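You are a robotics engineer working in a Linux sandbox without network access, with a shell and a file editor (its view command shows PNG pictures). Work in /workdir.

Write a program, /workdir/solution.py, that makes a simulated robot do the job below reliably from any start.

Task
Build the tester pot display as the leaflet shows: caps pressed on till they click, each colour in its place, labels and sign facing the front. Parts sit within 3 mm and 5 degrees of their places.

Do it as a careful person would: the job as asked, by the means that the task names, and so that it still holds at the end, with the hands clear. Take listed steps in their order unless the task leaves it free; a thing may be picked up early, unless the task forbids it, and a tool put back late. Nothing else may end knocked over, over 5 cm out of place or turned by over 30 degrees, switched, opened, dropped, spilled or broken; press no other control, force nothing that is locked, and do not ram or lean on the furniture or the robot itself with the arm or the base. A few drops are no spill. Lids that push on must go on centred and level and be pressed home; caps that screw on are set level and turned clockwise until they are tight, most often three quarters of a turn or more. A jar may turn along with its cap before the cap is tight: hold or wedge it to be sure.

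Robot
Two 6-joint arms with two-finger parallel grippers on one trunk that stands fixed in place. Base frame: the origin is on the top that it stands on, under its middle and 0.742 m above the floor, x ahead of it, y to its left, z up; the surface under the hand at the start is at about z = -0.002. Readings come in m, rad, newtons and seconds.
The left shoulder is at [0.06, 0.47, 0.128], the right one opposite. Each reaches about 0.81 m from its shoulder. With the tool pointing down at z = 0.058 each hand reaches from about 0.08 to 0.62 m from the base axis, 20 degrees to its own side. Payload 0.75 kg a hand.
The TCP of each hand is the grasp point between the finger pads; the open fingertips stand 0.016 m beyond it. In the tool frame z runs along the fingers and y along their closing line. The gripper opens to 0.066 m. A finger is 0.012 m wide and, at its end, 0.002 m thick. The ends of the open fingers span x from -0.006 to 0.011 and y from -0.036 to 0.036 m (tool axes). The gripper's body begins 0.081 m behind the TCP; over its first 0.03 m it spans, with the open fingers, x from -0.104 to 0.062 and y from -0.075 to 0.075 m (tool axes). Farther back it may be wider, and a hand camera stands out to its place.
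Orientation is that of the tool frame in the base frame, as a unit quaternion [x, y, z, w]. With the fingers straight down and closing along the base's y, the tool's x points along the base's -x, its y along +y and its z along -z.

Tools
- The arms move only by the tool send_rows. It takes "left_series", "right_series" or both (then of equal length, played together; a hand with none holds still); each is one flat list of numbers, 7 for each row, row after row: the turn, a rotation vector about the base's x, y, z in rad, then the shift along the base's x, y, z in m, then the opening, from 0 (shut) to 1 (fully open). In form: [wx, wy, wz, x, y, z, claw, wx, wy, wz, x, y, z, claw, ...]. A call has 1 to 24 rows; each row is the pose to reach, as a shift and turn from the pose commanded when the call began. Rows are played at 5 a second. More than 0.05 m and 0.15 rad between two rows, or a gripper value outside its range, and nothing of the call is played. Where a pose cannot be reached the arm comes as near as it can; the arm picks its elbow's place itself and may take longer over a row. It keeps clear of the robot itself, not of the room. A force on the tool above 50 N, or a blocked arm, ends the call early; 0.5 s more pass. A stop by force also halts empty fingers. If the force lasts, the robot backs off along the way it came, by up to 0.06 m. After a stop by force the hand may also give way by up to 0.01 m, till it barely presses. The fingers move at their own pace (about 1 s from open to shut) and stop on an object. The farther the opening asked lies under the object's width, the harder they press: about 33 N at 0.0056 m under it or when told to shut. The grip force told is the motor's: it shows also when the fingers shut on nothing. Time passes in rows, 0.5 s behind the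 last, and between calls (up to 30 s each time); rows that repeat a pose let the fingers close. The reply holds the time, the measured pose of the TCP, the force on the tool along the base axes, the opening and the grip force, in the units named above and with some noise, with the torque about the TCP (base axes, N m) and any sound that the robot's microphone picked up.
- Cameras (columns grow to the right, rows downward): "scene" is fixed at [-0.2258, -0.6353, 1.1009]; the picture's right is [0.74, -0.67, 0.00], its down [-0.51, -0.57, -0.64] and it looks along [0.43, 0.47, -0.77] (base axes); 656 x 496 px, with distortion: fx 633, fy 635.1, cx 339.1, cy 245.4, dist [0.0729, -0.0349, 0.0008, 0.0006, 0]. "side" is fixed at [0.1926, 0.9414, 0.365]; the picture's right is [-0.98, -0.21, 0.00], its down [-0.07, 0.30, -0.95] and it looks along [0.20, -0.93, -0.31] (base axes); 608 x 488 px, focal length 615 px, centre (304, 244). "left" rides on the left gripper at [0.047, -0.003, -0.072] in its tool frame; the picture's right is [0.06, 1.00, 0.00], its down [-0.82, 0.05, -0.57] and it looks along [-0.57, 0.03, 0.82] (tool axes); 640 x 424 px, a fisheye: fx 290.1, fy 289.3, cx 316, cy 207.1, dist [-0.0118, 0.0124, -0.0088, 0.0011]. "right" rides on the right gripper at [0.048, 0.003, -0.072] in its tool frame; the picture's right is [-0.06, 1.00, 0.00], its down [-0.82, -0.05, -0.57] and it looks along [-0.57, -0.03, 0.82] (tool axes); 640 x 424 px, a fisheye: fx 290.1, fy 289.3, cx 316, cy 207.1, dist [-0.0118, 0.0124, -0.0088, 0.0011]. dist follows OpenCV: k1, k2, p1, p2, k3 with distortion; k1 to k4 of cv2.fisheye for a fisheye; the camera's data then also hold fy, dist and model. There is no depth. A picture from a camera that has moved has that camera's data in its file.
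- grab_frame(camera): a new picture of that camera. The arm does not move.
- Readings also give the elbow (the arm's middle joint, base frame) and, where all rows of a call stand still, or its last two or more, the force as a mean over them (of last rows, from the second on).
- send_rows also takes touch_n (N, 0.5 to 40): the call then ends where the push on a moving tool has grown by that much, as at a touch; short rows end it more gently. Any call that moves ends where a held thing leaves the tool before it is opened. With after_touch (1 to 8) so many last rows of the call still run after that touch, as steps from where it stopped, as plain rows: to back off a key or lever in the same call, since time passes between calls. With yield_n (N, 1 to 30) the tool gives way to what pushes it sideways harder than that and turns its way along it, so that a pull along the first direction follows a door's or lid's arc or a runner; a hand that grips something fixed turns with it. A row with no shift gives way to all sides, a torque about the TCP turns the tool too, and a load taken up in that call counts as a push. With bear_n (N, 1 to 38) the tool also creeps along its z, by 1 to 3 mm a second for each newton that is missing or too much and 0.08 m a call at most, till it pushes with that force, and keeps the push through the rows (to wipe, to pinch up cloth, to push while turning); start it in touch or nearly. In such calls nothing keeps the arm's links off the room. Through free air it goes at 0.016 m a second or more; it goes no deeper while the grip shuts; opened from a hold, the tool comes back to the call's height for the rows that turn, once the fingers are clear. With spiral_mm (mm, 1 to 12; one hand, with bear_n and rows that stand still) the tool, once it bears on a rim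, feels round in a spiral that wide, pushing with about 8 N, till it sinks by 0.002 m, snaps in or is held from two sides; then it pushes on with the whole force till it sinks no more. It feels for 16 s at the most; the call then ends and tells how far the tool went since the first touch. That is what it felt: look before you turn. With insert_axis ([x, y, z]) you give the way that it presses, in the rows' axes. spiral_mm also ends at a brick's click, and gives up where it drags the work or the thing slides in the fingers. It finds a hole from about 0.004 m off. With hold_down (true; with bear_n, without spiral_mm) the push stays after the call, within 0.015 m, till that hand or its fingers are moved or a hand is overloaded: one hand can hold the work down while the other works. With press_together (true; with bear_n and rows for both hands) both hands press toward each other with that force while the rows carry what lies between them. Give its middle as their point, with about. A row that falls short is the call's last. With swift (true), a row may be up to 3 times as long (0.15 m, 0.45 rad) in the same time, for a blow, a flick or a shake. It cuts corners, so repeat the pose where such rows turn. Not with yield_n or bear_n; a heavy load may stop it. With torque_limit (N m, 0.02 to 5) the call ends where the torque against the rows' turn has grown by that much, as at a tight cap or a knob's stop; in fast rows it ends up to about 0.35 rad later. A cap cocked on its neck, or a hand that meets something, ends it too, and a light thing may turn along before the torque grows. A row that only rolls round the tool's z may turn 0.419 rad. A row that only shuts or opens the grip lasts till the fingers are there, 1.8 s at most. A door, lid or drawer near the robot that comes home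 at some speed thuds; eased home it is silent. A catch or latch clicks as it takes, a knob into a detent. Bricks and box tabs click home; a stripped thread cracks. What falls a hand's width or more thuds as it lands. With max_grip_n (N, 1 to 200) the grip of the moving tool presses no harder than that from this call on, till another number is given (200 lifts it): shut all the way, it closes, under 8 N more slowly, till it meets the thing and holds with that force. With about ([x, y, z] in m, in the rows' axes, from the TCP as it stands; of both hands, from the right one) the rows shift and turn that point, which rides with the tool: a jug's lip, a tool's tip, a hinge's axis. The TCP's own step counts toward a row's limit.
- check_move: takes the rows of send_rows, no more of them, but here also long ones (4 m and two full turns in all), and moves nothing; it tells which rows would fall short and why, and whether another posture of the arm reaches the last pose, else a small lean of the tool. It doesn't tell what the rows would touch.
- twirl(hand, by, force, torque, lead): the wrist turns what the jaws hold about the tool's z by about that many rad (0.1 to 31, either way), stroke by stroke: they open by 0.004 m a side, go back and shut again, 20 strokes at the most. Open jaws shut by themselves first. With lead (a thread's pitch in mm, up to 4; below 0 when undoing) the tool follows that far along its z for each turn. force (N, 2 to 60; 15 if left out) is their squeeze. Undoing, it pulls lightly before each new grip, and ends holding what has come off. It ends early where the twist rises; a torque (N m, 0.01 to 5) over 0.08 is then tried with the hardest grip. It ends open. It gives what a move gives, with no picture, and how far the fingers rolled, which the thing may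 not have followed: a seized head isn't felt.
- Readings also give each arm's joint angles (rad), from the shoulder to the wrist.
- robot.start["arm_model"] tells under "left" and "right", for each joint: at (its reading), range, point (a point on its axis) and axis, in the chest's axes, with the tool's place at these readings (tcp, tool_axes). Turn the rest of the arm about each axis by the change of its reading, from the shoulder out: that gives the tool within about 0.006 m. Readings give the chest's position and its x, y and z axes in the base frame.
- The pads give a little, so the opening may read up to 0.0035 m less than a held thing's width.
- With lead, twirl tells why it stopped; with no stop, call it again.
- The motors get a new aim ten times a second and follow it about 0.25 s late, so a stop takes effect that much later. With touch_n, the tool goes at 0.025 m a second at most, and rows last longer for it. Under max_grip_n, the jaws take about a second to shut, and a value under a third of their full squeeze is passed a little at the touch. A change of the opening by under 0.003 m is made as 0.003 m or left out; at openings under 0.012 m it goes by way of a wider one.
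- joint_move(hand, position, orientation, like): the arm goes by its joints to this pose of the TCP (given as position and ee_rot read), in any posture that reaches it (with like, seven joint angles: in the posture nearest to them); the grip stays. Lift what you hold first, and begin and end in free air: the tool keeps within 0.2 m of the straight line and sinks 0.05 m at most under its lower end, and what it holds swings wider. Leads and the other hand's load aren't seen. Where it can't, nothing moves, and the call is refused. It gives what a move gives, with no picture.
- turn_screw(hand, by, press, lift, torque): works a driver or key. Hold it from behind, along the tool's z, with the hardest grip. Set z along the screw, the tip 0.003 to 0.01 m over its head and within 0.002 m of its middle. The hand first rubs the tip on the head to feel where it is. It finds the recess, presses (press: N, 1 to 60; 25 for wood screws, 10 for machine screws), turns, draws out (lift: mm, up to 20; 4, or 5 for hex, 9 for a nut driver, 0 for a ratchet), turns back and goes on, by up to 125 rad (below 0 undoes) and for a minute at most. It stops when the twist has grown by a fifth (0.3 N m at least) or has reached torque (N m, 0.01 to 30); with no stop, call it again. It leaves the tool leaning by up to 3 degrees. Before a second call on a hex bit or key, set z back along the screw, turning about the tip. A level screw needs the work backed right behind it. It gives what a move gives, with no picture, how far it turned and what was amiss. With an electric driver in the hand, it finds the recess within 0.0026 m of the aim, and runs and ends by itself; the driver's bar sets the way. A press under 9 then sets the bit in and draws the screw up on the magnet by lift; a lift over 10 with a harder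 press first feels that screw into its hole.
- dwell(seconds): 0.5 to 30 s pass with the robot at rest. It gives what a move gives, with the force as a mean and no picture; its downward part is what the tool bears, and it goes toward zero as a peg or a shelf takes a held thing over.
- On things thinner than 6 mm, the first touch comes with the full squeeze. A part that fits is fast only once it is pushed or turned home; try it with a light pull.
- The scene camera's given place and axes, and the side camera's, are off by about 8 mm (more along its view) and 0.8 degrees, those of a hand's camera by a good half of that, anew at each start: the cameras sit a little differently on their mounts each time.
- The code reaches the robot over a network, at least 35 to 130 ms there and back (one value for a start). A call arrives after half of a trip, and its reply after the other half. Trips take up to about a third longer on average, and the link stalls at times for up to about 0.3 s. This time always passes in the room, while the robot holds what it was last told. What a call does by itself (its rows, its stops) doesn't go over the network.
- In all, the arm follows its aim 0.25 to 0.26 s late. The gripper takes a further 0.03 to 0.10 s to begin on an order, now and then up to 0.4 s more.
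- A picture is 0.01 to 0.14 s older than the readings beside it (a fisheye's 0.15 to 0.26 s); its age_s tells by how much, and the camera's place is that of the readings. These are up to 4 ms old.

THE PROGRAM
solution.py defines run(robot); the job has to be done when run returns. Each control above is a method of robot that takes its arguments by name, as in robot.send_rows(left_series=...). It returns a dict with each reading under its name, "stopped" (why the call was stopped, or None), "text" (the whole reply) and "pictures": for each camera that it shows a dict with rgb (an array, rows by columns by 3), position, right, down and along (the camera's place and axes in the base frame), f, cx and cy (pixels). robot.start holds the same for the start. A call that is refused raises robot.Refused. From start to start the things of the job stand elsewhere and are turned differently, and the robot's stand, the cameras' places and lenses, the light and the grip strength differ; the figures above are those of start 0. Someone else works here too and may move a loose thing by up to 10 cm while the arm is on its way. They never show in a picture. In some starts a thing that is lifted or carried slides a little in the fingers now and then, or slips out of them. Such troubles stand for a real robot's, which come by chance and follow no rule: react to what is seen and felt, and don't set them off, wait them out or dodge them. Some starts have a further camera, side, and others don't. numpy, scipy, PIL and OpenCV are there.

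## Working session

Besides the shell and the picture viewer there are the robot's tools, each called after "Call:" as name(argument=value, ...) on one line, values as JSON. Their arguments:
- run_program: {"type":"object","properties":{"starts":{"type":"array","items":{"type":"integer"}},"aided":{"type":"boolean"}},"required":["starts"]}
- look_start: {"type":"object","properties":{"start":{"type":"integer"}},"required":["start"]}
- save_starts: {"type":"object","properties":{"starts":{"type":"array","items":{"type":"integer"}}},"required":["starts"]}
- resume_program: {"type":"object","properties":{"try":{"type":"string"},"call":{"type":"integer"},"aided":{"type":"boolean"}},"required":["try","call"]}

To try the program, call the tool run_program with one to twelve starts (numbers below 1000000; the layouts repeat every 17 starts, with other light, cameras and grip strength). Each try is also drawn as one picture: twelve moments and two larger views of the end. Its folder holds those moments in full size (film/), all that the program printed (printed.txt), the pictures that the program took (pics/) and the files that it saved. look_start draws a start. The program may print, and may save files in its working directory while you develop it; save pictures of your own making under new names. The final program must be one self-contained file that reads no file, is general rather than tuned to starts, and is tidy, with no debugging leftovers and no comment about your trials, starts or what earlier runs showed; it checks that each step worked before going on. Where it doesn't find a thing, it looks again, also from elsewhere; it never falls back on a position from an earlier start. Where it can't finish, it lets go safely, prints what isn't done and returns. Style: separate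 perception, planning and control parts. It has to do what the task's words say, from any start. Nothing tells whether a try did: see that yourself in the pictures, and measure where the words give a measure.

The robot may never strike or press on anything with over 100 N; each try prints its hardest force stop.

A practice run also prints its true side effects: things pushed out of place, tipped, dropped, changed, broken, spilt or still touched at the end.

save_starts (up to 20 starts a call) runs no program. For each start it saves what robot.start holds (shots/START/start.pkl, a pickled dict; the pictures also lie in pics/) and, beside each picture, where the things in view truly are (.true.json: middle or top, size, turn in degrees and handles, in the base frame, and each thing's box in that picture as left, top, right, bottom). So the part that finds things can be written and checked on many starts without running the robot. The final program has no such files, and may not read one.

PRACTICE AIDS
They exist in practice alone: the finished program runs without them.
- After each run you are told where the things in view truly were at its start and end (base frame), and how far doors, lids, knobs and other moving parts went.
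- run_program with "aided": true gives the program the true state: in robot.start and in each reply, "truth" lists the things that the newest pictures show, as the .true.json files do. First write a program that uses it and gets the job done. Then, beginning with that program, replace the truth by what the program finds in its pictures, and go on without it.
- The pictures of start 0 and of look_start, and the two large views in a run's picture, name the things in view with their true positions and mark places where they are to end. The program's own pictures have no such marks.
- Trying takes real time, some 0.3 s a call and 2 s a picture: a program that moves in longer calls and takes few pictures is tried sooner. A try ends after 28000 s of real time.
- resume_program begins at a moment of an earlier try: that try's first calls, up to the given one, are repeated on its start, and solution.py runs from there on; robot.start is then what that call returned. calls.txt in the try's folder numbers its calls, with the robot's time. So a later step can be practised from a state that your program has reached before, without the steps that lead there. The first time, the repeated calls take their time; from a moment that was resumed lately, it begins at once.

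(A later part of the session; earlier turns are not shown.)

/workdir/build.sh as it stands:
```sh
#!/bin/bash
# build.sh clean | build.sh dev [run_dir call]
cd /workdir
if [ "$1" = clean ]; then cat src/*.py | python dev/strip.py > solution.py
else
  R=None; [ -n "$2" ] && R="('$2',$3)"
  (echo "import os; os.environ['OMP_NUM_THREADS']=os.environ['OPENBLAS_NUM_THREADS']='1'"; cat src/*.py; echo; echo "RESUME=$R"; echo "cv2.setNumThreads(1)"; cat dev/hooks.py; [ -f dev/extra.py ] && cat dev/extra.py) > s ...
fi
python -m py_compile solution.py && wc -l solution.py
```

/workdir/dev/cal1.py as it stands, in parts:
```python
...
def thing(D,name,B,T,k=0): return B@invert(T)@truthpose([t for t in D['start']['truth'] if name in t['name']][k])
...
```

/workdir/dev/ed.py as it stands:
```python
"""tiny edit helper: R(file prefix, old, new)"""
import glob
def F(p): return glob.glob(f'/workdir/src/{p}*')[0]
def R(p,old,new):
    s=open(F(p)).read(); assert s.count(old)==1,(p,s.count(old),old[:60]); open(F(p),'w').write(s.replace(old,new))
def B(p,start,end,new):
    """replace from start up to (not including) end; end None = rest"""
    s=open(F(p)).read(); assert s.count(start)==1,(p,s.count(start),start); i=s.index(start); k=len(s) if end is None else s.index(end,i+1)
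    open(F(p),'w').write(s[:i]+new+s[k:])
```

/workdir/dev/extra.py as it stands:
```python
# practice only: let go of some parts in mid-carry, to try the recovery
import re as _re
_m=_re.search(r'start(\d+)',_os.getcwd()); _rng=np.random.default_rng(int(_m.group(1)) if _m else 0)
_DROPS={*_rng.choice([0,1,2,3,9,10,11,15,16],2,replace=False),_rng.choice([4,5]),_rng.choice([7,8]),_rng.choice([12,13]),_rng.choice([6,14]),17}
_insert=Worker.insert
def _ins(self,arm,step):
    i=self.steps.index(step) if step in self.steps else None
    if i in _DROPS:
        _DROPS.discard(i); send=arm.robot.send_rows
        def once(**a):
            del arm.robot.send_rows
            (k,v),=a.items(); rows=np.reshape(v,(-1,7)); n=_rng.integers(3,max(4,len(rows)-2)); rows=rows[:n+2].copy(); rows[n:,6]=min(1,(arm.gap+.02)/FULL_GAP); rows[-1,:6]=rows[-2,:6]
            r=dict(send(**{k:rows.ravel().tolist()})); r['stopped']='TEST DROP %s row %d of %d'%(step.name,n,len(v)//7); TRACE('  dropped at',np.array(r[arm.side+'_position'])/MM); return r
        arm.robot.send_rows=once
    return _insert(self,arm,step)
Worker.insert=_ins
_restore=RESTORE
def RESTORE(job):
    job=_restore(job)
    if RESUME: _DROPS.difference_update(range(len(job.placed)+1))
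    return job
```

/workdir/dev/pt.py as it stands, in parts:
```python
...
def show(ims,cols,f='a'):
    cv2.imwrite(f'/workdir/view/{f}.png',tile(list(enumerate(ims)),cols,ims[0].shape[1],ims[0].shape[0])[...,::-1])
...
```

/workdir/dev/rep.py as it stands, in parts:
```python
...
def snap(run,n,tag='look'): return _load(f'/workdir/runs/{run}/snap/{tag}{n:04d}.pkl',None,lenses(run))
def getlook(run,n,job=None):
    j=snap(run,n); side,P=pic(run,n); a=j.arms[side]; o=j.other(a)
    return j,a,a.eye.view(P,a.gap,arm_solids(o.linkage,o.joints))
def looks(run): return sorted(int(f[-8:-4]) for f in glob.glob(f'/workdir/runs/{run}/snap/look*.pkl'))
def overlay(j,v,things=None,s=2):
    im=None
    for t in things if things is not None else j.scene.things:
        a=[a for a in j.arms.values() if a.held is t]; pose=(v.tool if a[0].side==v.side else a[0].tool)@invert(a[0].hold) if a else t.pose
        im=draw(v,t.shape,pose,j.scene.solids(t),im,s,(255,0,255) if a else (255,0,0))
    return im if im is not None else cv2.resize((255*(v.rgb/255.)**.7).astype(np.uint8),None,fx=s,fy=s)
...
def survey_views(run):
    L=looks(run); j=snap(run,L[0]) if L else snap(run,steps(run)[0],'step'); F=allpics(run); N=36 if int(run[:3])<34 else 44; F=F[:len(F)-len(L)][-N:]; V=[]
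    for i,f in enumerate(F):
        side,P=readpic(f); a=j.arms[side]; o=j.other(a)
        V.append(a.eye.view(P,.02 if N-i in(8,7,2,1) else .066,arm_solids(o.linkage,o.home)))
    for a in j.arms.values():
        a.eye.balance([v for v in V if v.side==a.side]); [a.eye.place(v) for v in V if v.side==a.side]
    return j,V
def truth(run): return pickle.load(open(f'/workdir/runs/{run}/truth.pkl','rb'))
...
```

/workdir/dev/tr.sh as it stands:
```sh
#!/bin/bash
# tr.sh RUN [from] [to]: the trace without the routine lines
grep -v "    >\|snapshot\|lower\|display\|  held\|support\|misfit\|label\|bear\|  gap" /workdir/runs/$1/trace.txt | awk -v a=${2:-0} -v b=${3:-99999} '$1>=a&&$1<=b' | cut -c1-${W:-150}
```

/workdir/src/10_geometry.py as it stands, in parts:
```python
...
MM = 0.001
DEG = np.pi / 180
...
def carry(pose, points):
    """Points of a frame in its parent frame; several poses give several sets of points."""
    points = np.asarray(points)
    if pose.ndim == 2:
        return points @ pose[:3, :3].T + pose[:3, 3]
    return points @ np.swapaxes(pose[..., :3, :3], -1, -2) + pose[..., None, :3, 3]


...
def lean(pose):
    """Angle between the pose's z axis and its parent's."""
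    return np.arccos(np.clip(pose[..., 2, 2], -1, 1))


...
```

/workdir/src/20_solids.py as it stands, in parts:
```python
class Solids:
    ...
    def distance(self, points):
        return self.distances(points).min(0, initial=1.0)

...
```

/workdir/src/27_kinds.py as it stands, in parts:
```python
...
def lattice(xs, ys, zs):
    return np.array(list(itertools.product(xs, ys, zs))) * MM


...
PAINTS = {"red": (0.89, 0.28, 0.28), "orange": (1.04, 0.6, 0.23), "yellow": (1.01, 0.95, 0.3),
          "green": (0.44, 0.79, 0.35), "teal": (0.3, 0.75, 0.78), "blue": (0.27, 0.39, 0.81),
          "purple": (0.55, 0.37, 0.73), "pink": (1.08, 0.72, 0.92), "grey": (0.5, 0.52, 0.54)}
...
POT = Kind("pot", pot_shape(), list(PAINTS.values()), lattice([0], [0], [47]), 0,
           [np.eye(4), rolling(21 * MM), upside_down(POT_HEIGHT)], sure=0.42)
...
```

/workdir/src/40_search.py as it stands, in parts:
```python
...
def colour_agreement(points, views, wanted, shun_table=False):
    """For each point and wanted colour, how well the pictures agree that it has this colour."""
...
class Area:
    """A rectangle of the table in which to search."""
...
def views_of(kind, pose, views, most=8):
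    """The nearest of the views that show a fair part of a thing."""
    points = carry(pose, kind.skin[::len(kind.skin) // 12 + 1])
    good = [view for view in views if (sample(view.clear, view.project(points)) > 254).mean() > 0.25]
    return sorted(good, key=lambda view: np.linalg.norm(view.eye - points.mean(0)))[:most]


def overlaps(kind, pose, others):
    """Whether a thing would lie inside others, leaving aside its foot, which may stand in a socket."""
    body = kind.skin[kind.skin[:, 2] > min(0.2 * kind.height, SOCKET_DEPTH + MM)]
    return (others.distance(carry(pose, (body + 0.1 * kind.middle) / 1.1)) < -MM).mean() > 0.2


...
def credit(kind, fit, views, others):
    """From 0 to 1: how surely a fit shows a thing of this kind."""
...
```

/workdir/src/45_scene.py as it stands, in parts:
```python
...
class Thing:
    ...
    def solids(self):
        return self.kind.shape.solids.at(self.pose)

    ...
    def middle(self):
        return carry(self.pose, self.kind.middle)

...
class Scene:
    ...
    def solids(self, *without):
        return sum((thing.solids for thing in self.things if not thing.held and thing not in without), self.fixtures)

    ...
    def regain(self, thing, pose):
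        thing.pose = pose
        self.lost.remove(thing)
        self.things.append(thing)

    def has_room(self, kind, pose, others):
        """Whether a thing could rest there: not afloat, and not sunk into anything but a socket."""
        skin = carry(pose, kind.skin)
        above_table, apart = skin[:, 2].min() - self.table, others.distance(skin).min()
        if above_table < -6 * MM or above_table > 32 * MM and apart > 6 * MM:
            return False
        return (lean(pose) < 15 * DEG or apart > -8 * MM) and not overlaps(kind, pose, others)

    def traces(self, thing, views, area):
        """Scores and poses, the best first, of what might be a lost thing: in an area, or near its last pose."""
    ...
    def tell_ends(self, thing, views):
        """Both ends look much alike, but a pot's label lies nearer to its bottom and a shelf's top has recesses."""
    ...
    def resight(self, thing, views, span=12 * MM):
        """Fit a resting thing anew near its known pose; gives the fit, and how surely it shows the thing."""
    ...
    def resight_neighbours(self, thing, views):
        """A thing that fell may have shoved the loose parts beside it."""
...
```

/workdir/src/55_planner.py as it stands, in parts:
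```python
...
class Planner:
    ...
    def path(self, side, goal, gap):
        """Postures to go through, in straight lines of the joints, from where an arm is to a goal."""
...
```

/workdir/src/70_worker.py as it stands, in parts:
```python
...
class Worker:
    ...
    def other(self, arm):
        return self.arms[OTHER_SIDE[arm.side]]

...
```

View /workdir/view/a.png

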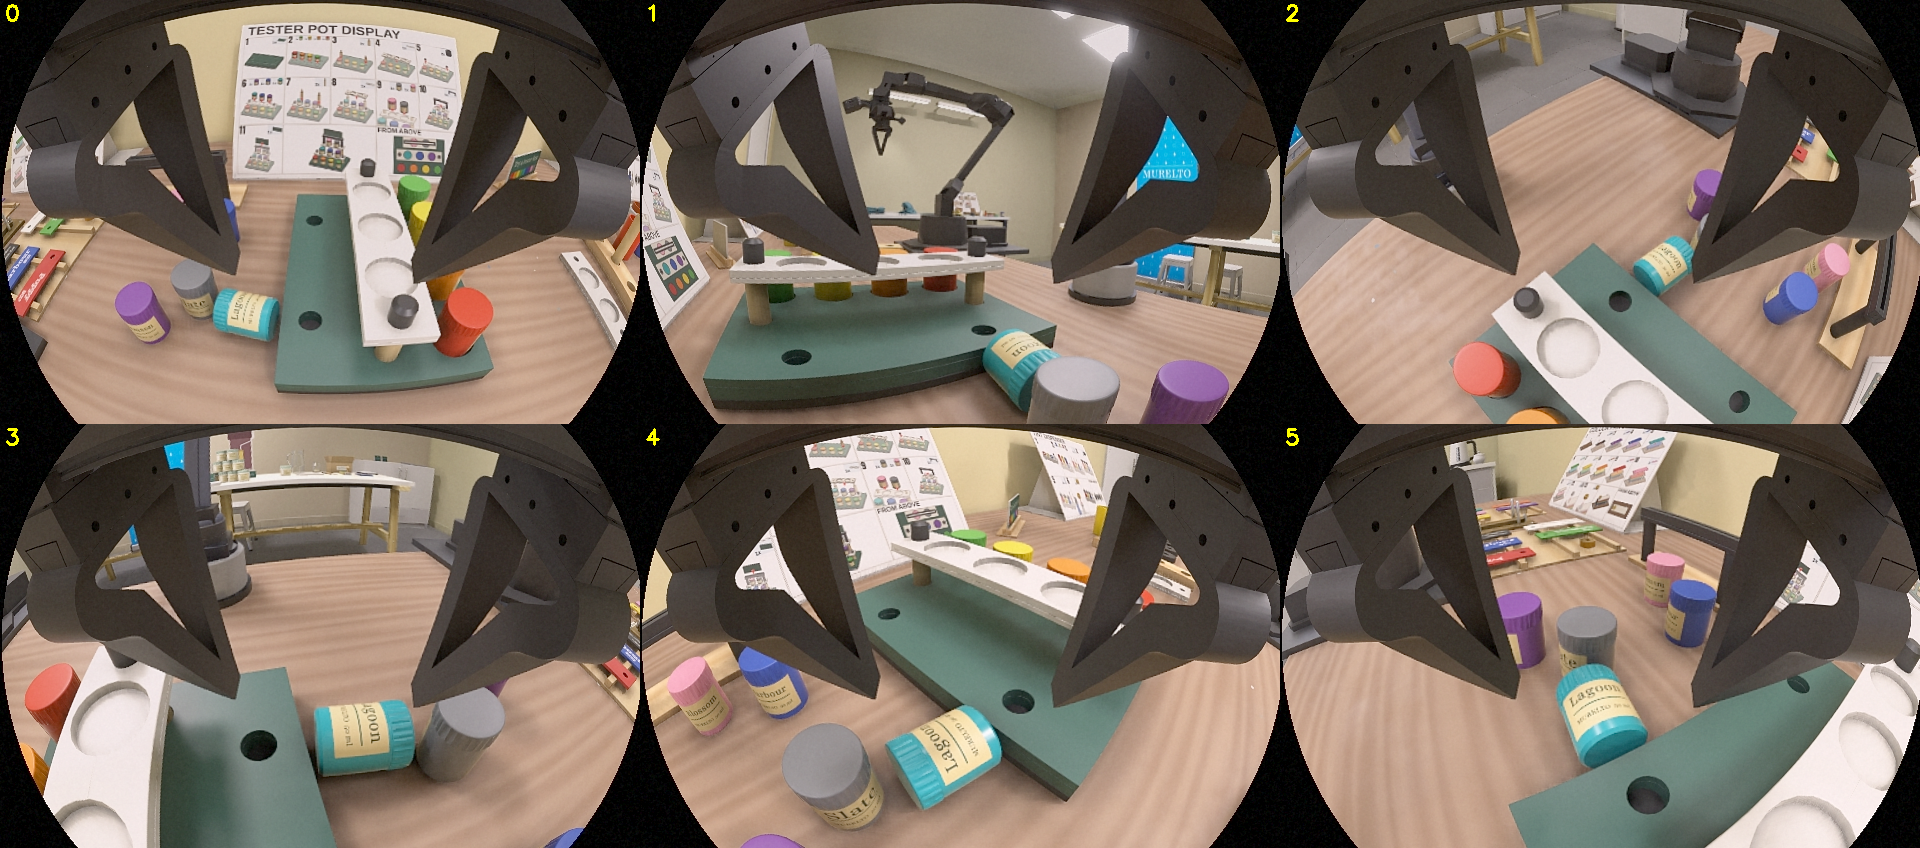

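```bash
cd /workdir/dev && cat > e_.py <<'EOF'
from ed import *
R('45','''        """Whether a thing could rest there: not afloat, and not sunk into anything but a socket."""
        skin = carry(pose, kind.skin)
        above_table, apart = skin[:, 2].min() - self.table, others.distance(skin).min()
        if above_table < -6 * MM or above_table > 32 * MM and apart > 6 * MM:
            return False
        return (lean(pose) < 15 * DEG or apart > -8 * MM) and not overlaps(kind, pose, others)
''','''        """Whether a thing could rest there: not afloat, and not sunk into anything firm but a socket."""
        skin = carry(pose, kind.skin)
        above_table = skin[:, 2].min() - self.table
        afloat = above_table > 32 * MM and others.distance(skin).min() > 6 * MM
        sunk = lean(pose) > 15 * DEG and self.solids(*self.loose).distance(skin).min() < -8 * MM
        return not (above_table < -6 * MM or afloat or sunk or overlaps(kind, pose, others))
''')
R('45','''    @property
    def seated(self):
        return [thing for thing in self.things if thing.seat is not None]

''','')
R('45','''    def of(self, kind):''','''    @property
    def seated(self):
        return [thing for thing in self.things if thing.seat is not None]

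    @property
    def loose(self):
        return [thing for thing in self.things if thing.seat is None and thing.kind in self.STOCK]

    def of(self, kind):''')
R('45','''        for other in self.things:
            near = other.solids.distance(carry(thing.pose, thing.kind.skin)).min() < 15 * MM
            if near and other is not thing and other.seat is None and other.kind in self.STOCK:
                fit, score = self.resight(other, views, 20 * MM)''','''        for other in self.loose:
            if other is not thing and other.solids.distance(carry(thing.pose, thing.kind.skin)).min() < 15 * MM:
                fit, score = self.resight(other, views, 30 * MM)''')
R('80','''[thing for thing in self.scene.things if thing.name == step.name and thing.seat is None]''','''[thing for thing in self.scene.loose if thing.name == step.name]''')
EOF
python e_.py; cat > t14.py <<'EOF'
from rep import *
run='038_start39'; L=[n for n in looks(run) if 868<n<=897]; credit.__globals__['TRACE']=lambda *a:print(*map(fmt,a))
for LL in L[:3],L[3:]:
    V=[getlook(run,n)[2] for n in LL]; j=snap(run,L[0]); t=j.scene.lost[0]; S=j.scene
    S.regain(t,S.traces(t,V,Area(*t.middle[:2],.2))[0][1]); S.resight_neighbours(t,V); S.tell_ends(t,V)
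EOF
python t14.py; grep snapshot ../runs/038_start39/trace.txt | sed -n 6,9p
```

```text
  traces teal 0.45 [260.6 145.5 13.4] 95 0.24 [259.5 139.2 31.1] 86 0.19 [257.9 103.8 -10.5] 0
  neighbour grey 0.60 [-30.1 4.0 0.7 0.2 0.2 -0.0]
  ends teal 0.0 30.3
  traces teal 0.54 [261.0 145.7 12.4] 94 0.39 [275.0 174.9 -10.7] 0 0.39 [275.0 174.9 -10.7] 1
  neighbour grey 0.61 [-30.4 4.4 0.2 0.1 0.2 -0.0]
  ends teal 0.0 38.5
838 1271s snapshot cpu 24
852 1285s snapshot cpu 24
871 1316s snapshot cpu 25
1081 1700s snapshot cpu 55
```

```bash
cd /workdir/dev && cat > e_.py <<'EOF'
from ed import *
R('45','''                 if self.has_room(kind, fit.pose, others)]''','''                 if self.has_room(kind, fit.pose, others)
                 and (thing.kind is not POT or paint_at(carry(fit.pose, kind.probes), views) == thing.name)]''')
R('45','''ROUND = np.arange(120) * 3 * DEG
''','''def paint_at(points, views):
    return list(PAINTS)[colour_agreement(points, views, list(PAINTS.values())).sum(0).argmax()]


ROUND = np.arange(120) * 3 * DEG
''')
EOF
python e_.py; python t14.py; cat > t15.py <<'EOF'
from rep import *
import collections
pr=lattice([0],[0],(6,47)); bad=collections.Counter(); n=0
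for r in sorted(glob.glob('/workdir/runs/03[5-6]*'))[::2]:
    run=os.path.basename(r); j,V=survey_views(run)
    for p in j.scene.of(POT):
        W=views_of(POT,p.pose,V,3); n+=1; got=paint_at(carry(p.pose,pr),W)
        if got!=p.name: bad[p.name,got]+=1
print(n,bad)
EOF
python t15.py; cd ..; ./build.sh dev
```

```text
  traces teal 0.45 [260.6 145.5 13.4] 95 0.24 [259.5 139.2 31.1] 86 0.19 [257.9 103.8 -10.5] 0
  neighbour grey 0.60 [-30.1 4.0 0.7 0.2 0.2 -0.0]
  ends teal 0.0 30.3
  traces teal 0.54 [261.0 145.7 12.4] 94 0.20 [252.0 92.7 34.7] 92 0.17 [292.2 132.2 22.5] 92
  neighbour grey 0.61 [-30.4 4.4 0.2 0.1 0.2 -0.0]
  ends teal 0.0 38.5
90 Counter()
2918 solution.py
```

Call:
run_program(starts=[40,41,42,43,44,45,46,47], aided=true)

```text
start 40: the program ran to its end; ended at 1964 s after 1420 calls; force stops 0; side effects: none; picture: runs/039_start40/film.png
truly, at the start (base frame, m): display base middle [0.382, 0.034, 0.008], turned -99.0 degrees; short post middle [0.431, -0.269, 0.034], turned 87.0 degrees; short post middle [0.184, -0.196, 0.034], turned 30.0 degrees; long post middle [0.408, -0.346, 0.066], turned -84.0 degrees; long post middle [0.468, -0.34, 0.066], turned -84.0 degrees; long shelf middle [0.203, 0.046, 0.0], turned -99.0 degrees; short shelf middle [0.315, -0.219, 0.0], turned -24.0 degrees; sign arch middle [0.505, 0.361, 0.043], turned -92.0 degrees; header sign middle [0.576, -0.291, 0.035], turned -78.0 degrees; red tester pot middle [0.354, 0.356, 0.021], turned -73.0 degrees; orange tester pot middle [0.43, 0.455, 0.021], turned -123.0 degrees; yellow tester pot middle [0.265, 0.237, 0.021], turned -119.0 degrees; green tester pot middle [0.356, 0.451, 0.021], turned -116.0 degrees; teal tester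 pot middle [0.193, 0.361, 0.021], turned 157.0 degrees; blue tester pot middle [0.428, 0.266, 0.021], turned -15.0 degrees; purple tester pot middle [0.18, 0.269, 0.021], turned -86.0 degrees
truly, at the end (base frame, m): display base middle [0.382, 0.034, 0.008], turned -99.0 degrees; short post middle [0.369, -0.071, 0.043], turned 107.0 degrees; short post middle [0.402, 0.137, 0.043], turned 87.0 degrees; long post middle [0.436, -0.049, 0.071], turned -47.0 degrees; long post middle [0.46, 0.095, 0.071], turned 75.0 degrees; long shelf middle [0.386, 0.033, 0.066], turned -99.0 degrees; short shelf middle [0.448, 0.022, 0.116], turned -99.0 degrees; sign arch middle [0.449, 0.022, 0.161], turned -99.0 degrees; header sign middle [0.449, 0.023, 0.224], turned -99.0 degrees; red tester pot middle [0.337, 0.138, 0.041], turned -99.0 degrees; orange tester pot middle [0.327, 0.075, 0.041], turned -99.0 degrees; yellow tester pot middle [0.317, 0.013, 0.041], turned -98.0 degrees; green tester pot middle [0.306, -0.053, 0.041], turned -102.0 degrees; teal tester pot middle [0.395, 0.096, 0.091], turned -98.0 degrees; blue tester pot middle [0.385, 0.034, 0.091], turned -98.0 degrees; purple tester pot middle [0.377, -0.031, 0.091], turned -97.0 degrees
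Setback: the right arm was stopped: TEST DROP short post row 3 of 9.
Setback: the left arm was stopped: TEST DROP long shelf row 7 of 14.
Setback: the right arm was stopped: TEST DROP cap row 12 of 19.
Setback: the left arm was stopped: TEST DROP teal row 4 of 24.
Setback: the left arm was stopped: TEST DROP purple row 17 of 21.
Setback: the right arm was stopped: TEST DROP long post row 7 of 11.
Setback: the left arm was stopped: TEST DROP arch row 12 of 24.
The display is built.
cpu 135

start 41: the program ran to its end; ended at 2485 s after 1556 calls; force stops 0; side effects: none; picture: runs/039_start41/film.png
truly, at the start (base frame, m): display base middle [0.22, 0.061, 0.003], turned -158.0 degrees; short post middle [0.091, -0.157, 0.029], turned 21.0 degrees; short post middle [0.087, -0.277, 0.029], turned 142.0 degrees; long post middle [0.371, -0.325, 0.061], turned -80.0 degrees; long post middle [0.43, -0.315, 0.061], turned -80.0 degrees; long shelf middle [0.344, -0.13, -0.005], turned 6.0 degrees; short shelf middle [0.285, -0.232, -0.005], turned 5.0 degrees; sign arch middle [0.445, 0.364, 0.038], turned -87.0 degrees; header sign middle [0.611, -0.252, 0.03], turned -107.0 degrees; red tester pot middle [0.302, 0.352, 0.016], turned -46.0 degrees; orange tester pot middle [0.375, 0.456, 0.016], turned -109.0 degrees; yellow tester pot middle [0.231, 0.271, 0.016], turned -71.0 degrees; green tester pot middle [0.307, 0.431, 0.016], turned -103.0 degrees; teal tester pot middle [0.207, 0.425, 0.016], turned 32.0 degrees; blue tester pot middle [0.375, 0.282, 0.016], turned 45.0 degrees; purple tester pot middle [0.172, 0.339, 0.016], turned -61.0 degrees
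truly, at the end (base frame, m): display base middle [0.22, 0.061, 0.003], turned -158.0 degrees; short post middle [0.319, 0.098, 0.039], turned 43.0 degrees; short post middle [0.124, 0.019, 0.039], turned -168.0 degrees; long post middle [0.316, 0.02, 0.067], turned -102.0 degrees; long post middle [0.181, -0.035, 0.067], turned -79.0 degrees; long shelf middle [0.221, 0.058, 0.061], turned -158.0 degrees; short shelf middle [0.251, -0.013, 0.111], turned 23.0 degrees; sign arch middle [0.445, 0.364, 0.038], turned -87.0 degrees; header sign middle [0.611, -0.252, 0.03], turned -107.0 degrees; red tester pot middle [0.286, 0.154, 0.036], turned -157.0 degrees; orange tester pot middle [0.226, 0.129, 0.036], turned -158.0 degrees; yellow tester pot middle [0.168, 0.105, 0.036], turned -158.0 degrees; green tester pot middle [0.108, 0.082, 0.036], turned -158.0 degrees; teal tester pot middle [0.281, 0.083, 0.086], turned -157.0 degrees; blue tester pot middle [0.223, 0.06, 0.086], turned -157.0 degrees; purple tester pot middle [0.16, 0.035, 0.086], turned -161.0 degrees
Setback: the right arm was stopped: TEST DROP short post row 18 of 24.
Setback: the right arm was stopped: TEST DROP long shelf row 6 of 15.
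Setback: the right arm was stopped: TEST DROP cap row 11 of 15.
Setback: the left arm was stopped: TEST DROP blue row 6 of 24.
Setback: the blue is not where it was.
Setback: the right arm was stopped: TEST DROP long post row 5 of 13.
Setback: the left arm was stopped: TEST DROP grey row 17 of 20.
Setback: the grey was not found.
Setback: no way was found to take the grey to its place.
Setback: no way was found to take the grey to its place.
Setback: no way was found to take the grey to its place.
Not done: pink, grey, arch, sign.
cpu 247

start 42: the program ran to its end; ended at 2818 s after 1323 calls; force stops 0; side effects: none; picture: runs/039_start42/film.png
truly, at the start (base frame, m): display base middle [0.327, 0.04, 0.013], turned 3.0 degrees; short post middle [0.149, -0.264, 0.039], turned -29.0 degrees; short post middle [0.466, -0.501, 0.039], turned -89.0 degrees; long post middle [0.359, -0.38, 0.071], turned -91.0 degrees; long post middle [0.419, -0.381, 0.071], turned -91.0 degrees; long shelf middle [0.278, -0.153, 0.005], turned 6.0 degrees; short shelf middle [0.273, -0.27, 0.005], turned -14.0 degrees; sign arch middle [0.524, 0.285, 0.048], turned -96.0 degrees; header sign middle [0.523, -0.388, 0.04], turned -96.0 degrees; red tester pot middle [0.349, 0.309, 0.026], turned 92.0 degrees; orange tester pot middle [0.463, 0.37, 0.026], turned -22.0 degrees; yellow tester pot middle [0.14, 0.172, 0.026], turned -58.0 degrees; green tester pot middle [0.381, 0.396, 0.026], turned -100.0 degrees; teal tester pot middle [0.196, 0.293, 0.026], turned -62.0 degrees; blue tester pot middle [0.454, 0.184, 0.026], turned -123.0 degrees; purple tester pot middle [0.278, 0.293, 0.026], turned -97.0 degrees
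truly, at the end (base frame, m): display base middle [0.327, 0.04, 0.013], turned 3.0 degrees; short post middle [-0.015, -0.082, 0.01], turned -36.0 degrees; short post middle [0.222, 0.039, 0.049], turned -38.0 degrees; long post middle [0.359, -0.38, 0.071], turned -91.0 degrees; long post middle [0.419, -0.381, 0.071], turned -91.0 degrees; long shelf middle [0.278, -0.153, 0.005], turned 6.0 degrees; short shelf middle [0.273, -0.27, 0.005], turned -14.0 degrees; sign arch middle [0.524, 0.285, 0.048], turned -96.0 degrees; header sign middle [0.523, -0.388, 0.04], turned -96.0 degrees; red tester pot middle [0.233, -0.025, 0.046], turned 3.0 degrees; orange tester pot middle [0.298, -0.022, 0.046], turned 1.0 degrees; yellow tester pot middle [0.361, -0.02, 0.046], turned 4.0 degrees; green tester pot middle [0.425, -0.016, 0.046], turned 2.0 degrees; teal tester pot middle [0.196, 0.293, 0.026], turned -62.0 degrees; blue tester pot middle [0.454, 0.184, 0.026], turned -123.0 degrees; purple tester pot middle [0.278, 0.293, 0.026], turned -97.0 degrees
Setback: the left arm was stopped: TEST DROP red row 14 of 21.
Setback: the orange is not where it was.
Setback: the right arm was stopped: TEST DROP short post row 5 of 18.
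Setback: the short post was not found.
Setback: the short post was not found.
Setback: the short post was not found.
Not done: short post, long shelf, cap, cap, teal, blue, purple, long post, long post, short shelf, pink, grey, arch, sign.
cpu 953

start 43: the program ran to its end; ended at 2179 s after 1529 calls; force stops 0; side effects: none; picture: runs/039_start43/film.png
truly, at the start (base frame, m): display base middle [0.251, 0.027, 0.009], turned 170.0 degrees; short post middle [0.443, -0.484, 0.034], turned 93.0 degrees; short post middle [0.634, -0.348, 0.034], turned 5.0 degrees; long post middle [0.361, -0.41, 0.067], turned -93.0 degrees; long post middle [0.421, -0.414, 0.067], turned -93.0 degrees; long shelf middle [0.315, -0.189, 0.001], turned -28.0 degrees; short shelf middle [0.222, -0.307, 0.001], turned 173.0 degrees; sign arch middle [0.527, 0.246, 0.044], turned -94.0 degrees; header sign middle [0.548, -0.372, 0.036], turned -94.0 degrees; red tester pot middle [0.346, 0.254, 0.022], turned -81.0 degrees; orange tester pot middle [0.453, 0.339, 0.022], turned -148.0 degrees; yellow tester pot middle [0.25, 0.183, 0.022], turned -103.0 degrees; green tester pot middle [0.372, 0.356, 0.022], turned -85.0 degrees; teal tester pot middle [0.213, 0.352, 0.022], turned -80.0 degrees; blue tester pot middle [0.47, 0.079, 0.022], turned -134.0 degrees; purple tester pot middle [0.172, 0.25, 0.022], turned 113.0 degrees
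truly, at the end (base frame, m): display base middle [0.251, 0.027, 0.009], turned 170.0 degrees; short post middle [0.147, 0.043, 0.044], turned 143.0 degrees; short post middle [0.354, 0.005, 0.044], turned -46.0 degrees; long post middle [0.311, -0.052, 0.072], turned 19.0 degrees; long post middle [0.168, -0.026, 0.072], turned -89.0 degrees; long shelf middle [0.251, 0.023, 0.067], turned -11.0 degrees; short shelf middle [0.24, -0.039, 0.117], turned 170.0 degrees; sign arch middle [0.239, -0.039, 0.162], turned -11.0 degrees; header sign middle [0.238, -0.039, 0.225], turned 170.0 degrees; red tester pot middle [0.358, 0.07, 0.042], turned 169.0 degrees; orange tester pot middle [0.292, 0.081, 0.042], turned 162.0 degrees; yellow tester pot middle [0.231, 0.092, 0.042], turned 170.0 degrees; green tester pot middle [0.169, 0.103, 0.042], turned 170.0 degrees; teal tester pot middle [0.313, 0.011, 0.092], turned 169.0 degrees; blue tester pot middle [0.252, 0.024, 0.092], turned 168.0 degrees; purple tester pot middle [0.188, 0.035, 0.092], turned 169.0 degrees
Setback: the right arm was stopped: TEST DROP short post row 18 of 23.
Setback: the right arm was stopped: TEST DROP long shelf row 7 of 14.
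Setback: the right arm was stopped: TEST DROP cap row 14 of 24.
Setback: the left arm was stopped: TEST DROP teal row 16 of 19.
Setback: the left arm was stopped: TEST DROP blue row 7 of 24.
Setback: the right arm was stopped: TEST DROP long post row 9 of 13.
Setback: the left arm was stopped: TEST DROP arch row 17 of 24.
The display is built.
cpu 191

start 44: the program ran to its end; ended at 1980 s after 1253 calls; force stops 0; side effects: none; picture: runs/039_start44/film.png
truly, at the start (base frame, m): display base middle [0.299, 0.073, 0.004], turned 172.0 degrees; short post middle [0.382, -0.268, 0.029], turned -161.0 degrees; short post middle [0.2, -0.374, 0.029], turned -16.0 degrees; long post middle [0.412, -0.351, 0.062], turned -95.0 degrees; long post middle [0.472, -0.356, 0.062], turned -95.0 degrees; long shelf middle [0.306, -0.128, -0.004], turned 1.0 degrees; short shelf middle [0.253, -0.216, -0.004], turned -4.0 degrees; sign arch middle [0.536, 0.33, 0.039], turned -92.0 degrees; header sign middle [0.559, -0.3, 0.031], turned -95.0 degrees; red tester pot middle [0.394, 0.332, 0.017], turned -85.0 degrees; orange tester pot middle [0.467, 0.424, 0.017], turned -114.0 degrees; yellow tester pot middle [0.282, 0.232, 0.017], turned -69.0 degrees; green tester pot middle [0.388, 0.397, 0.017], turned -111.0 degrees; teal tester pot middle [0.274, 0.416, 0.017], turned -79.0 degrees; blue tester pot middle [0.492, 0.174, 0.017], turned -115.0 degrees; purple tester pot middle [0.179, 0.271, 0.017], turned -84.0 degrees
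truly, at the end (base frame, m): display base middle [0.299, 0.073, 0.004], turned 172.0 degrees; short post middle [0.403, 0.056, 0.039], turned 0.0 degrees; short post middle [0.195, 0.084, 0.039], turned -96.0 degrees; long post middle [0.412, -0.351, 0.062], turned -95.0 degrees; long post middle [0.472, -0.356, 0.062], turned -95.0 degrees; long shelf middle [0.3, 0.071, 0.062], turned -8.0 degrees; short shelf middle [0.253, -0.216, -0.004], turned -4.0 degrees; sign arch middle [0.536, 0.33, 0.039], turned -92.0 degrees; header sign middle [0.559, -0.3, 0.031], turned -95.0 degrees; red tester pot middle [0.403, 0.12, 0.037], turned 172.0 degrees; orange tester pot middle [0.34, 0.128, 0.037], turned 172.0 degrees; yellow tester pot middle [0.276, 0.138, 0.037], turned 172.0 degrees; green tester pot middle [0.213, 0.147, 0.037], turned 172.0 degrees; teal tester pot middle [0.274, 0.416, 0.017], turned -79.0 degrees; blue tester pot middle [0.492, 0.174, 0.017], turned -115.0 degrees; purple tester pot middle [0.179, 0.271, 0.017], turned -84.0 degrees
Setback: the left arm was stopped: TEST DROP orange row 21 of 24.
Setback: the right arm was stopped: TEST DROP short post row 6 of 12.
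Setback: the short post is not where it was.
Setback: the right arm was stopped: TEST DROP long shelf row 6 of 24.
Setback: the right arm was stopped: TEST DROP cap row 20 of 23.
Setback: the cap was not found.
Setback: the cap was not found.
Not done: cap, teal, blue, purple, long post, long post, short shelf, pink, grey, arch, sign.
cpu 195

start 45: the program ran to its end; ended at 2322 s after 1508 calls; force stops 0; side effects: none; picture: runs/039_start45/film.png
truly, at the start (base frame, m): display base middle [0.405, -0.1, 0.004], turned -95.0 degrees; short post middle [0.477, -0.468, 0.029], turned 144.0 degrees; short post middle [0.153, -0.056, 0.029], turned 91.0 degrees; long post middle [0.338, -0.471, 0.062], turned -93.0 degrees; long post middle [0.397, -0.474, 0.062], turned -93.0 degrees; long shelf middle [0.229, -0.272, -0.004], turned -6.0 degrees; short shelf middle [0.312, -0.358, -0.004], turned -3.0 degrees; sign arch middle [0.518, 0.181, 0.039], turned -94.0 degrees; header sign middle [0.577, -0.462, 0.031], turned -107.0 degrees; red tester pot middle [0.361, 0.188, 0.017], turned -71.0 degrees; orange tester pot middle [0.45, 0.284, 0.017], turned -101.0 degrees; yellow tester pot middle [0.186, 0.062, 0.017], turned -49.0 degrees; green tester pot middle [0.386, 0.266, 0.017], turned -104.0 degrees; teal tester pot middle [0.18, 0.287, 0.017], turned -63.0 degrees; blue tester pot middle [0.459, 0.115, 0.017], turned -11.0 degrees; purple tester pot middle [0.269, 0.137, 0.017], turned -96.0 degrees
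truly, at the end (base frame, m): display base middle [0.405, -0.1, 0.004], turned -95.0 degrees; short post middle [0.399, -0.204, 0.039], turned -39.0 degrees; short post middle [0.417, 0.004, 0.039], turned 118.0 degrees; long post middle [0.466, -0.173, 0.067], turned -53.0 degrees; long post middle [0.478, -0.033, 0.067], turned 115.0 degrees; long shelf middle [0.409, -0.099, 0.062], turned -95.0 degrees; short shelf middle [0.47, -0.219, 0.068], turned -75.0 degrees; sign arch middle [0.518, 0.181, 0.039], turned -94.0 degrees; header sign middle [0.577, -0.462, 0.031], turned -107.0 degrees; red tester pot middle [0.352, 0.0, 0.037], turned -93.0 degrees; orange tester pot middle [0.348, -0.064, 0.037], turned -94.0 degrees; yellow tester pot middle [0.342, -0.127, 0.037], turned -95.0 degrees; green tester pot middle [0.337, -0.191, 0.037], turned -96.0 degrees; teal tester pot middle [0.415, -0.036, 0.087], turned -95.0 degrees; blue tester pot middle [0.41, -0.1, 0.087], turned -95.0 degrees; purple tester pot middle [0.402, -0.164, 0.087], turned -95.0 degrees
Setback: the green is not where it was.
Setback: the right arm was stopped: TEST DROP short post row 7 of 10.
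Setback: the right arm was stopped: TEST DROP cap row 8 of 14.
Setback: the left arm was stopped: TEST DROP blue row 12 of 24.
Setback: the right arm was stopped: TEST DROP long post row 6 of 14.
Setback: the right arm was stopped: TEST DROP short shelf row 17 of 23.
Setback: the short shelf was not found.
Setback: the short shelf was not found.
Not done: short shelf, pink, grey, arch, sign.
cpu 285

start 46: the program ran to its end; ended at 2824 s after 1282 calls; force stops 0; side effects: none; picture: runs/039_start46/film.png
truly, at the start (base frame, m): display base middle [0.337, -0.035, 0.008], turned -12.0 degrees; short post middle [0.229, -0.508, 0.034], turned -146.0 degrees; short post middle [0.268, -0.393, 0.034], turned -80.0 degrees; long post middle [0.374, -0.43, 0.066], turned -87.0 degrees; long post middle [0.434, -0.428, 0.066], turned -87.0 degrees; long shelf middle [0.298, -0.236, 0.0], turned -168.0 degrees; short shelf middle [0.315, -0.345, 0.0], turned 3.0 degrees; sign arch middle [0.463, 0.249, 0.043], turned -87.0 degrees; header sign middle [0.595, -0.362, 0.035], turned -83.0 degrees; red tester pot middle [0.303, 0.253, 0.021], turned -75.0 degrees; orange tester pot middle [0.397, 0.34, 0.021], turned -120.0 degrees; yellow tester pot middle [0.17, 0.134, 0.021], turned -91.0 degrees; green tester pot middle [0.317, 0.329, 0.021], turned -87.0 degrees; teal tester pot middle [0.096, 0.29, 0.021], turned -71.0 degrees; blue tester pot middle [0.395, 0.138, 0.021], turned -132.0 degrees; purple tester pot middle [0.191, 0.214, 0.021], turned 90.0 degrees
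truly, at the end (base frame, m): display base middle [0.337, -0.035, 0.008], turned -12.0 degrees; short post middle [0.235, -0.01, 0.044], turned -146.0 degrees; short post middle [0.344, -0.225, 0.015], turned -167.0 degrees; long post middle [0.374, -0.43, 0.066], turned -87.0 degrees; long post middle [0.434, -0.428, 0.066], turned -87.0 degrees; long shelf middle [0.298, -0.237, 0.0], turned -168.0 degrees; short shelf middle [0.315, -0.345, 0.0], turned 3.0 degrees; sign arch middle [0.463, 0.249, 0.043], turned -87.0 degrees; header sign middle [0.595, -0.362, 0.035], turned -83.0 degrees; red tester pot middle [0.231, -0.076, 0.041], turned -12.0 degrees; orange tester pot middle [0.293, -0.087, 0.041], turned -12.0 degrees; yellow tester pot middle [0.356, -0.102, 0.041], turned -10.0 degrees; green tester pot middle [0.419, -0.115, 0.041], turned -12.0 degrees; teal tester pot middle [0.096, 0.29, 0.021], turned -71.0 degrees; blue tester pot middle [0.395, 0.138, 0.021], turned -132.0 degrees; purple tester pot middle [0.191, 0.214, 0.021], turned 90.0 degrees
Setback: the right arm was stopped: TEST DROP short post row 14 of 24.
Setback: the short post was not found.
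Setback: the short post was not found.
Setback: the short post was not found.
Not done: short post, long shelf, cap, cap, teal, blue, purple, long post, long post, short shelf, pink, grey, arch, sign.
cpu 964

start 47: the program ran to its end; ended at 773 s after 505 calls; force stops 0; side effects: none; picture: runs/039_start47/film.png
truly, at the start (base frame, m): display base middle [0.294, -0.026, 0.005], turned -19.0 degrees; short post middle [0.138, -0.356, 0.03], turned -108.0 degrees; short post middle [0.401, -0.525, 0.03], turned 30.0 degrees; long post middle [0.361, -0.425, 0.063], turned -92.0 degrees; long post middle [0.421, -0.427, 0.063], turned -92.0 degrees; long shelf middle [0.259, -0.23, -0.003], turned -12.0 degrees; short shelf middle [0.287, -0.337, -0.003], turned -4.0 degrees; sign arch middle [0.466, 0.251, 0.04], turned -90.0 degrees; header sign middle [0.57, -0.397, 0.032], turned -91.0 degrees; red tester pot middle [0.318, 0.243, 0.018], turned -68.0 degrees; orange tester pot middle [0.389, 0.331, 0.018], turned -119.0 degrees; yellow tester pot middle [0.203, 0.173, 0.018], turned -54.0 degrees; green tester pot middle [0.322, 0.314, 0.018], turned -101.0 degrees; teal tester pot middle [0.176, 0.325, 0.018], turned -56.0 degrees; blue tester pot middle [0.384, 0.154, 0.018], turned -113.0 degrees; purple tester pot middle [0.112, 0.22, 0.018], turned -115.0 degrees
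truly, at the end (base frame, m): display base middle [0.294, -0.026, 0.005], turned -19.0 degrees; short post middle [0.196, 0.01, 0.04], turned -175.0 degrees; short post middle [0.373, -0.585, 0.002], turned -22.0 degrees; long post middle [0.361, -0.425, 0.063], turned -92.0 degrees; long post middle [0.421, -0.427, 0.063], turned -92.0 degrees; long shelf middle [0.259, -0.23, -0.003], turned -12.0 degrees; short shelf middle [0.287, -0.337, -0.003], turned -4.0 degrees; sign arch middle [0.466, 0.251, 0.04], turned -90.0 degrees; header sign middle [0.57, -0.397, 0.032], turned -91.0 degrees; red tester pot middle [0.183, -0.052, 0.038], turned -18.0 degrees; orange tester pot middle [0.244, -0.075, 0.038], turned -19.0 degrees; yellow tester pot middle [0.305, -0.094, 0.038], turned -20.0 degrees; green tester pot middle [0.365, -0.115, 0.038], turned -19.0 degrees; teal tester pot middle [0.176, 0.325, 0.018], turned -56.0 degrees; blue tester pot middle [0.384, 0.154, 0.018], turned -113.0 degrees; purple tester pot middle [0.112, 0.22, 0.018], turned -115.0 degrees
Setback: the left arm was stopped: TEST DROP red row 4 of 17.
Setback: the right arm was stopped: TEST DROP short post row 4 of 24.
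Setback: no way was found to take the short post to its place.
Setback: no way was found to take the short post to its place.
Setback: no way was found to take the short post to its place.
Setback: no way was found to take the short post to its place.
Setback: no way was found to take the short post to its place.
Setback: no way was found to take the short post to its place.
Not done: short post, long shelf, cap, cap, teal, blue, purple, long post, long post, short shelf, pink, grey, arch, sign.
cpu 70
```

```bash
cd /workdir/dev; grep -c "SETBACK.*TEST DROP" ../runs/039*/trace.txt | tr '\n' ' '; echo; grep "label orange\|misfit orange\|dropped at" ../runs/039_start43/trace.txt | cut -c1-120; cat > t14.py <<'EOF'
from rep import *
t0,L=truth('039_start43'); last=None
for n,T in L:
    T=T if isinstance(T,list) else T.get('things',T)
    for t in T:
        if 'orange' in t['name']:
            k=[v for kk,v in t.items() if 'turn' in kk or 'yaw' in kk][0]
            if k!=last: print(n,k,end='; '); last=k
ims=[]
for s in 41,42,44,45,46,47:
    run=f'039_start{s}'; n0=[int(l.split()[0]) for l in open(f'../runs/{run}/trace.txt') if 'dropped at' in l][-1]
    for n in [n for n in looks(run) if n>n0][:2]:
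        j,a,v=getlook(run,n); ims.append(overlay(j,v,[],1)[::-1,::-1].copy())
show(ims,3)
EOF
python t14.py; for s in 41 42 44 45 46 47; do echo == $s; n=$(grep "dropped at" ../runs/039_start$s/trace.txt | tail -1 | cut -d' ' -f1); W=125 ./tr.sh 039_start$s $n | grep -v "TEST" | head -6; done
```

```text
../runs/039_start40/trace.txt:7 ../runs/039_start41/trace.txt:6 ../runs/039_start42/trace.txt:2 ../runs/039_start43/trace.txt:7 ../runs/039_start44/trace.txt:4 ../runs/039_start45/trace.txt:5 ../runs/039_start46/trace.txt:1 ../runs/039_start47/trace.txt:2 
281 452s   misfit orange 0.90 47 [0.3 -0.1 0.5 -0.1 -0.6 -0.0] 0.8
359 548s   misfit orange 0.86 158 [-0.4 -0.5 -0.0 0.1 0.0 -0.0] 0.7
359 548s   label orange (orange 44.39 9.66) 0 -0.4 sd 0.45
374 575s   dropped at [427.1 -57.4 133.0]
529 793s   dropped at [320.0 -133.4 103.2]
665 965s   dropped at [346.9 -77.8 112.3]
856 1252s   dropped at [313.5 26.8 148.4]
974 1414s   dropped at [434.8 121.2 226.0]
1123 1619s   dropped at [344.1 -98.3 155.1]
1364 1946s   dropped at [431.8 116.0 191.3]
1527 2173s   misfit orange 0.91 150 [1.5 -0.4 -0.4 0.1 0.2 -0.0] 1.8
10 -148.0; 265 170.0; 281 169.0; 863 162.0; == 41
1118 1606s   dropped at [215.5 1.7 210.4]
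1135 1630s   traces grey 0.15 [65.2 -24.1 15.5] 7
1148 1654s   traces grey 0.22 [193.8 0.8 134.7] 94 0.20 [256.2 55.0 90.7] 98 0.18 [116.3 128.0 -10.6] 0
1160 1675s   traces grey 0.14 [220.2 -22.5 136.2] 91
1176 1708s   traces grey 0.22 [193.6 0.9 134.4] 94 0.20 [202.7 54.7 131.5] 89 0.15 [155.2 384.0 -10.3] 0
1190 1735s   traces grey 0.18 [593.6 112.7 111.9] 4
== 42
453 662s   dropped at [186.9 -128.3 180.7]
468 682s   traces short post 0.27 [15.4 -105.7 42.7] 126 0.18 [346.0 -126.0 30.9] 85 0.17 [365.5 -193.0 27.2] 90
481 707s   traces short post 0.26 [-21.8 -92.2 20.0] 89 0.19 [-1.5 -62.5 21.0] 92 0.16 [34.7 -86.2 25.3] 106
494 735s   traces short post 0.10 [388.6 -160.6 4.3] 56 0.09 [386.5 -93.8 47.9] 124 0.09 [405.7 -163.6 51.3] 130
506 755s   traces short post 0.19 [387.2 -260.3 27.9] 112 0.15 [364.2 -190.3 29.2] 105 0.13 [282.5 -331.8 52.2] 123
521 789s   traces short post 0.15 [339.9 143.7 32.0] 87 0.12 [77.1 -10.3 29.2] 111 0.10 [395.4 -20.3 1.6] 0
== 44
800 1115s   dropped at [206.0 80.4 118.8]
821 1153s   traces cap 0.25 [217.6 17.5 13.3] 1 0.23 [224.1 79.5 69.4] 73 0.22 [376.2 28.7 86.5] 164
835 1177s   traces cap 0.13 [210.5 -4.0 21.5] 83 0.11 [207.9 58.1 84.4] 172 -0.02 [217.6 21.9 12.9] 12
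849 1201s   traces cap 0.24 [228.7 81.3 74.4] 100 0.18 [224.9 80.7 66.0] 60 0.03 [223.8 108.0 27.1] 90
862 1222s   traces cap 0.22 [351.8 11.5 22.6] 84 0.10 [388.9 48.6 73.1] 81 0.09 [404.7 37.3 26.7] 87
876 1245s   traces cap 0.30 [226.1 83.9 62.1] 15 0.14 [208.7 14.0 6.0] 14 0.13 [225.6 84.0 33.1] 173
== 45
1172 1612s   dropped at [461.4 -177.6 177.5]
1189 1638s   traces short shelf 0.08 [547.4 -67.6 -7.5] 1 0.08 [544.7 -25.0 3.2] 8
1203 1662s   traces short shelf 0.11 [545.3 -49.4 -4.4] 1 0.10 [584.4 -88.6 119.6] 178 0.06 [545.1 -42.5 -0.3] 9
1217 1690s   traces short shelf 0.11 [419.0 -96.2 16.2] 10 0.07 [550.9 -1.5 -5.6] 1 0.04 [545.2 -43.5 0.1] 10
1231 1721s   traces short shelf 0.10 [375.7 -47.3 117.1] 178 0.08 [387.9 -68.2 120.9] 177 0.07 [375.8 -24.4 119.9] 179
1243 1742s   traces short shelf 0.09 [516.7 -651.0 17.0] 1 0.09 [455.6 -645.7 78.8] 179 0.07 [681.4 -521.0 -8.4] 1
== 46
372 560s   dropped at [275.4 -75.9 141.1]
390 588s   traces short post 0.27 [475.8 -139.3 33.0] 92 0.23 [286.2 89.3 14.5] 96 0.20 [263.3 -295.3 1.4] 55
405 620s   traces short post 0.16 [463.5 -226.5 -0.5] 69 0.12 [434.7 -160.3 3.4] 58 0.12 [437.9 -156.1 1.2] 83
419 647s   traces short post 0.15 [342.2 121.5 45.0] 126 0.12 [313.2 84.0 43.5] 126 0.09 [359.9 85.4 28.7] 87
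434 676s   traces short post 0.12 [312.6 -304.6 4.0] 56 0.11 [253.3 -298.8 30.6] 90 0.07 [204.5 -235.6 31.0] 97
449 706s   traces short post 0.22 [371.9 83.9 7.9] 72 0.19 [368.8 137.9 26.9] 86 0.15 [417.4 78.6 4.5] 90
== 47
463 696s   dropped at [404.6 -530.0 211.5]
478 718s   traces short post 0.52 [383.5 -547.4 4.7] 92 0.23 [441.2 -376.5 1.9] 92 0.12 [417.9 -384.7 -8.5] 0
491 746s   traces short post 0.59 [383.4 -547.8 3.1] 90 0.59 [383.4 -547.8 3.1] 90 0.31 [382.8 -550.7 1.0] 59
491 746s SETBACK no way was found to take the short post to its place
493 752s SETBACK no way was found to take the short post to its place
495 755s SETBACK no way was found to take the short post to its place
```

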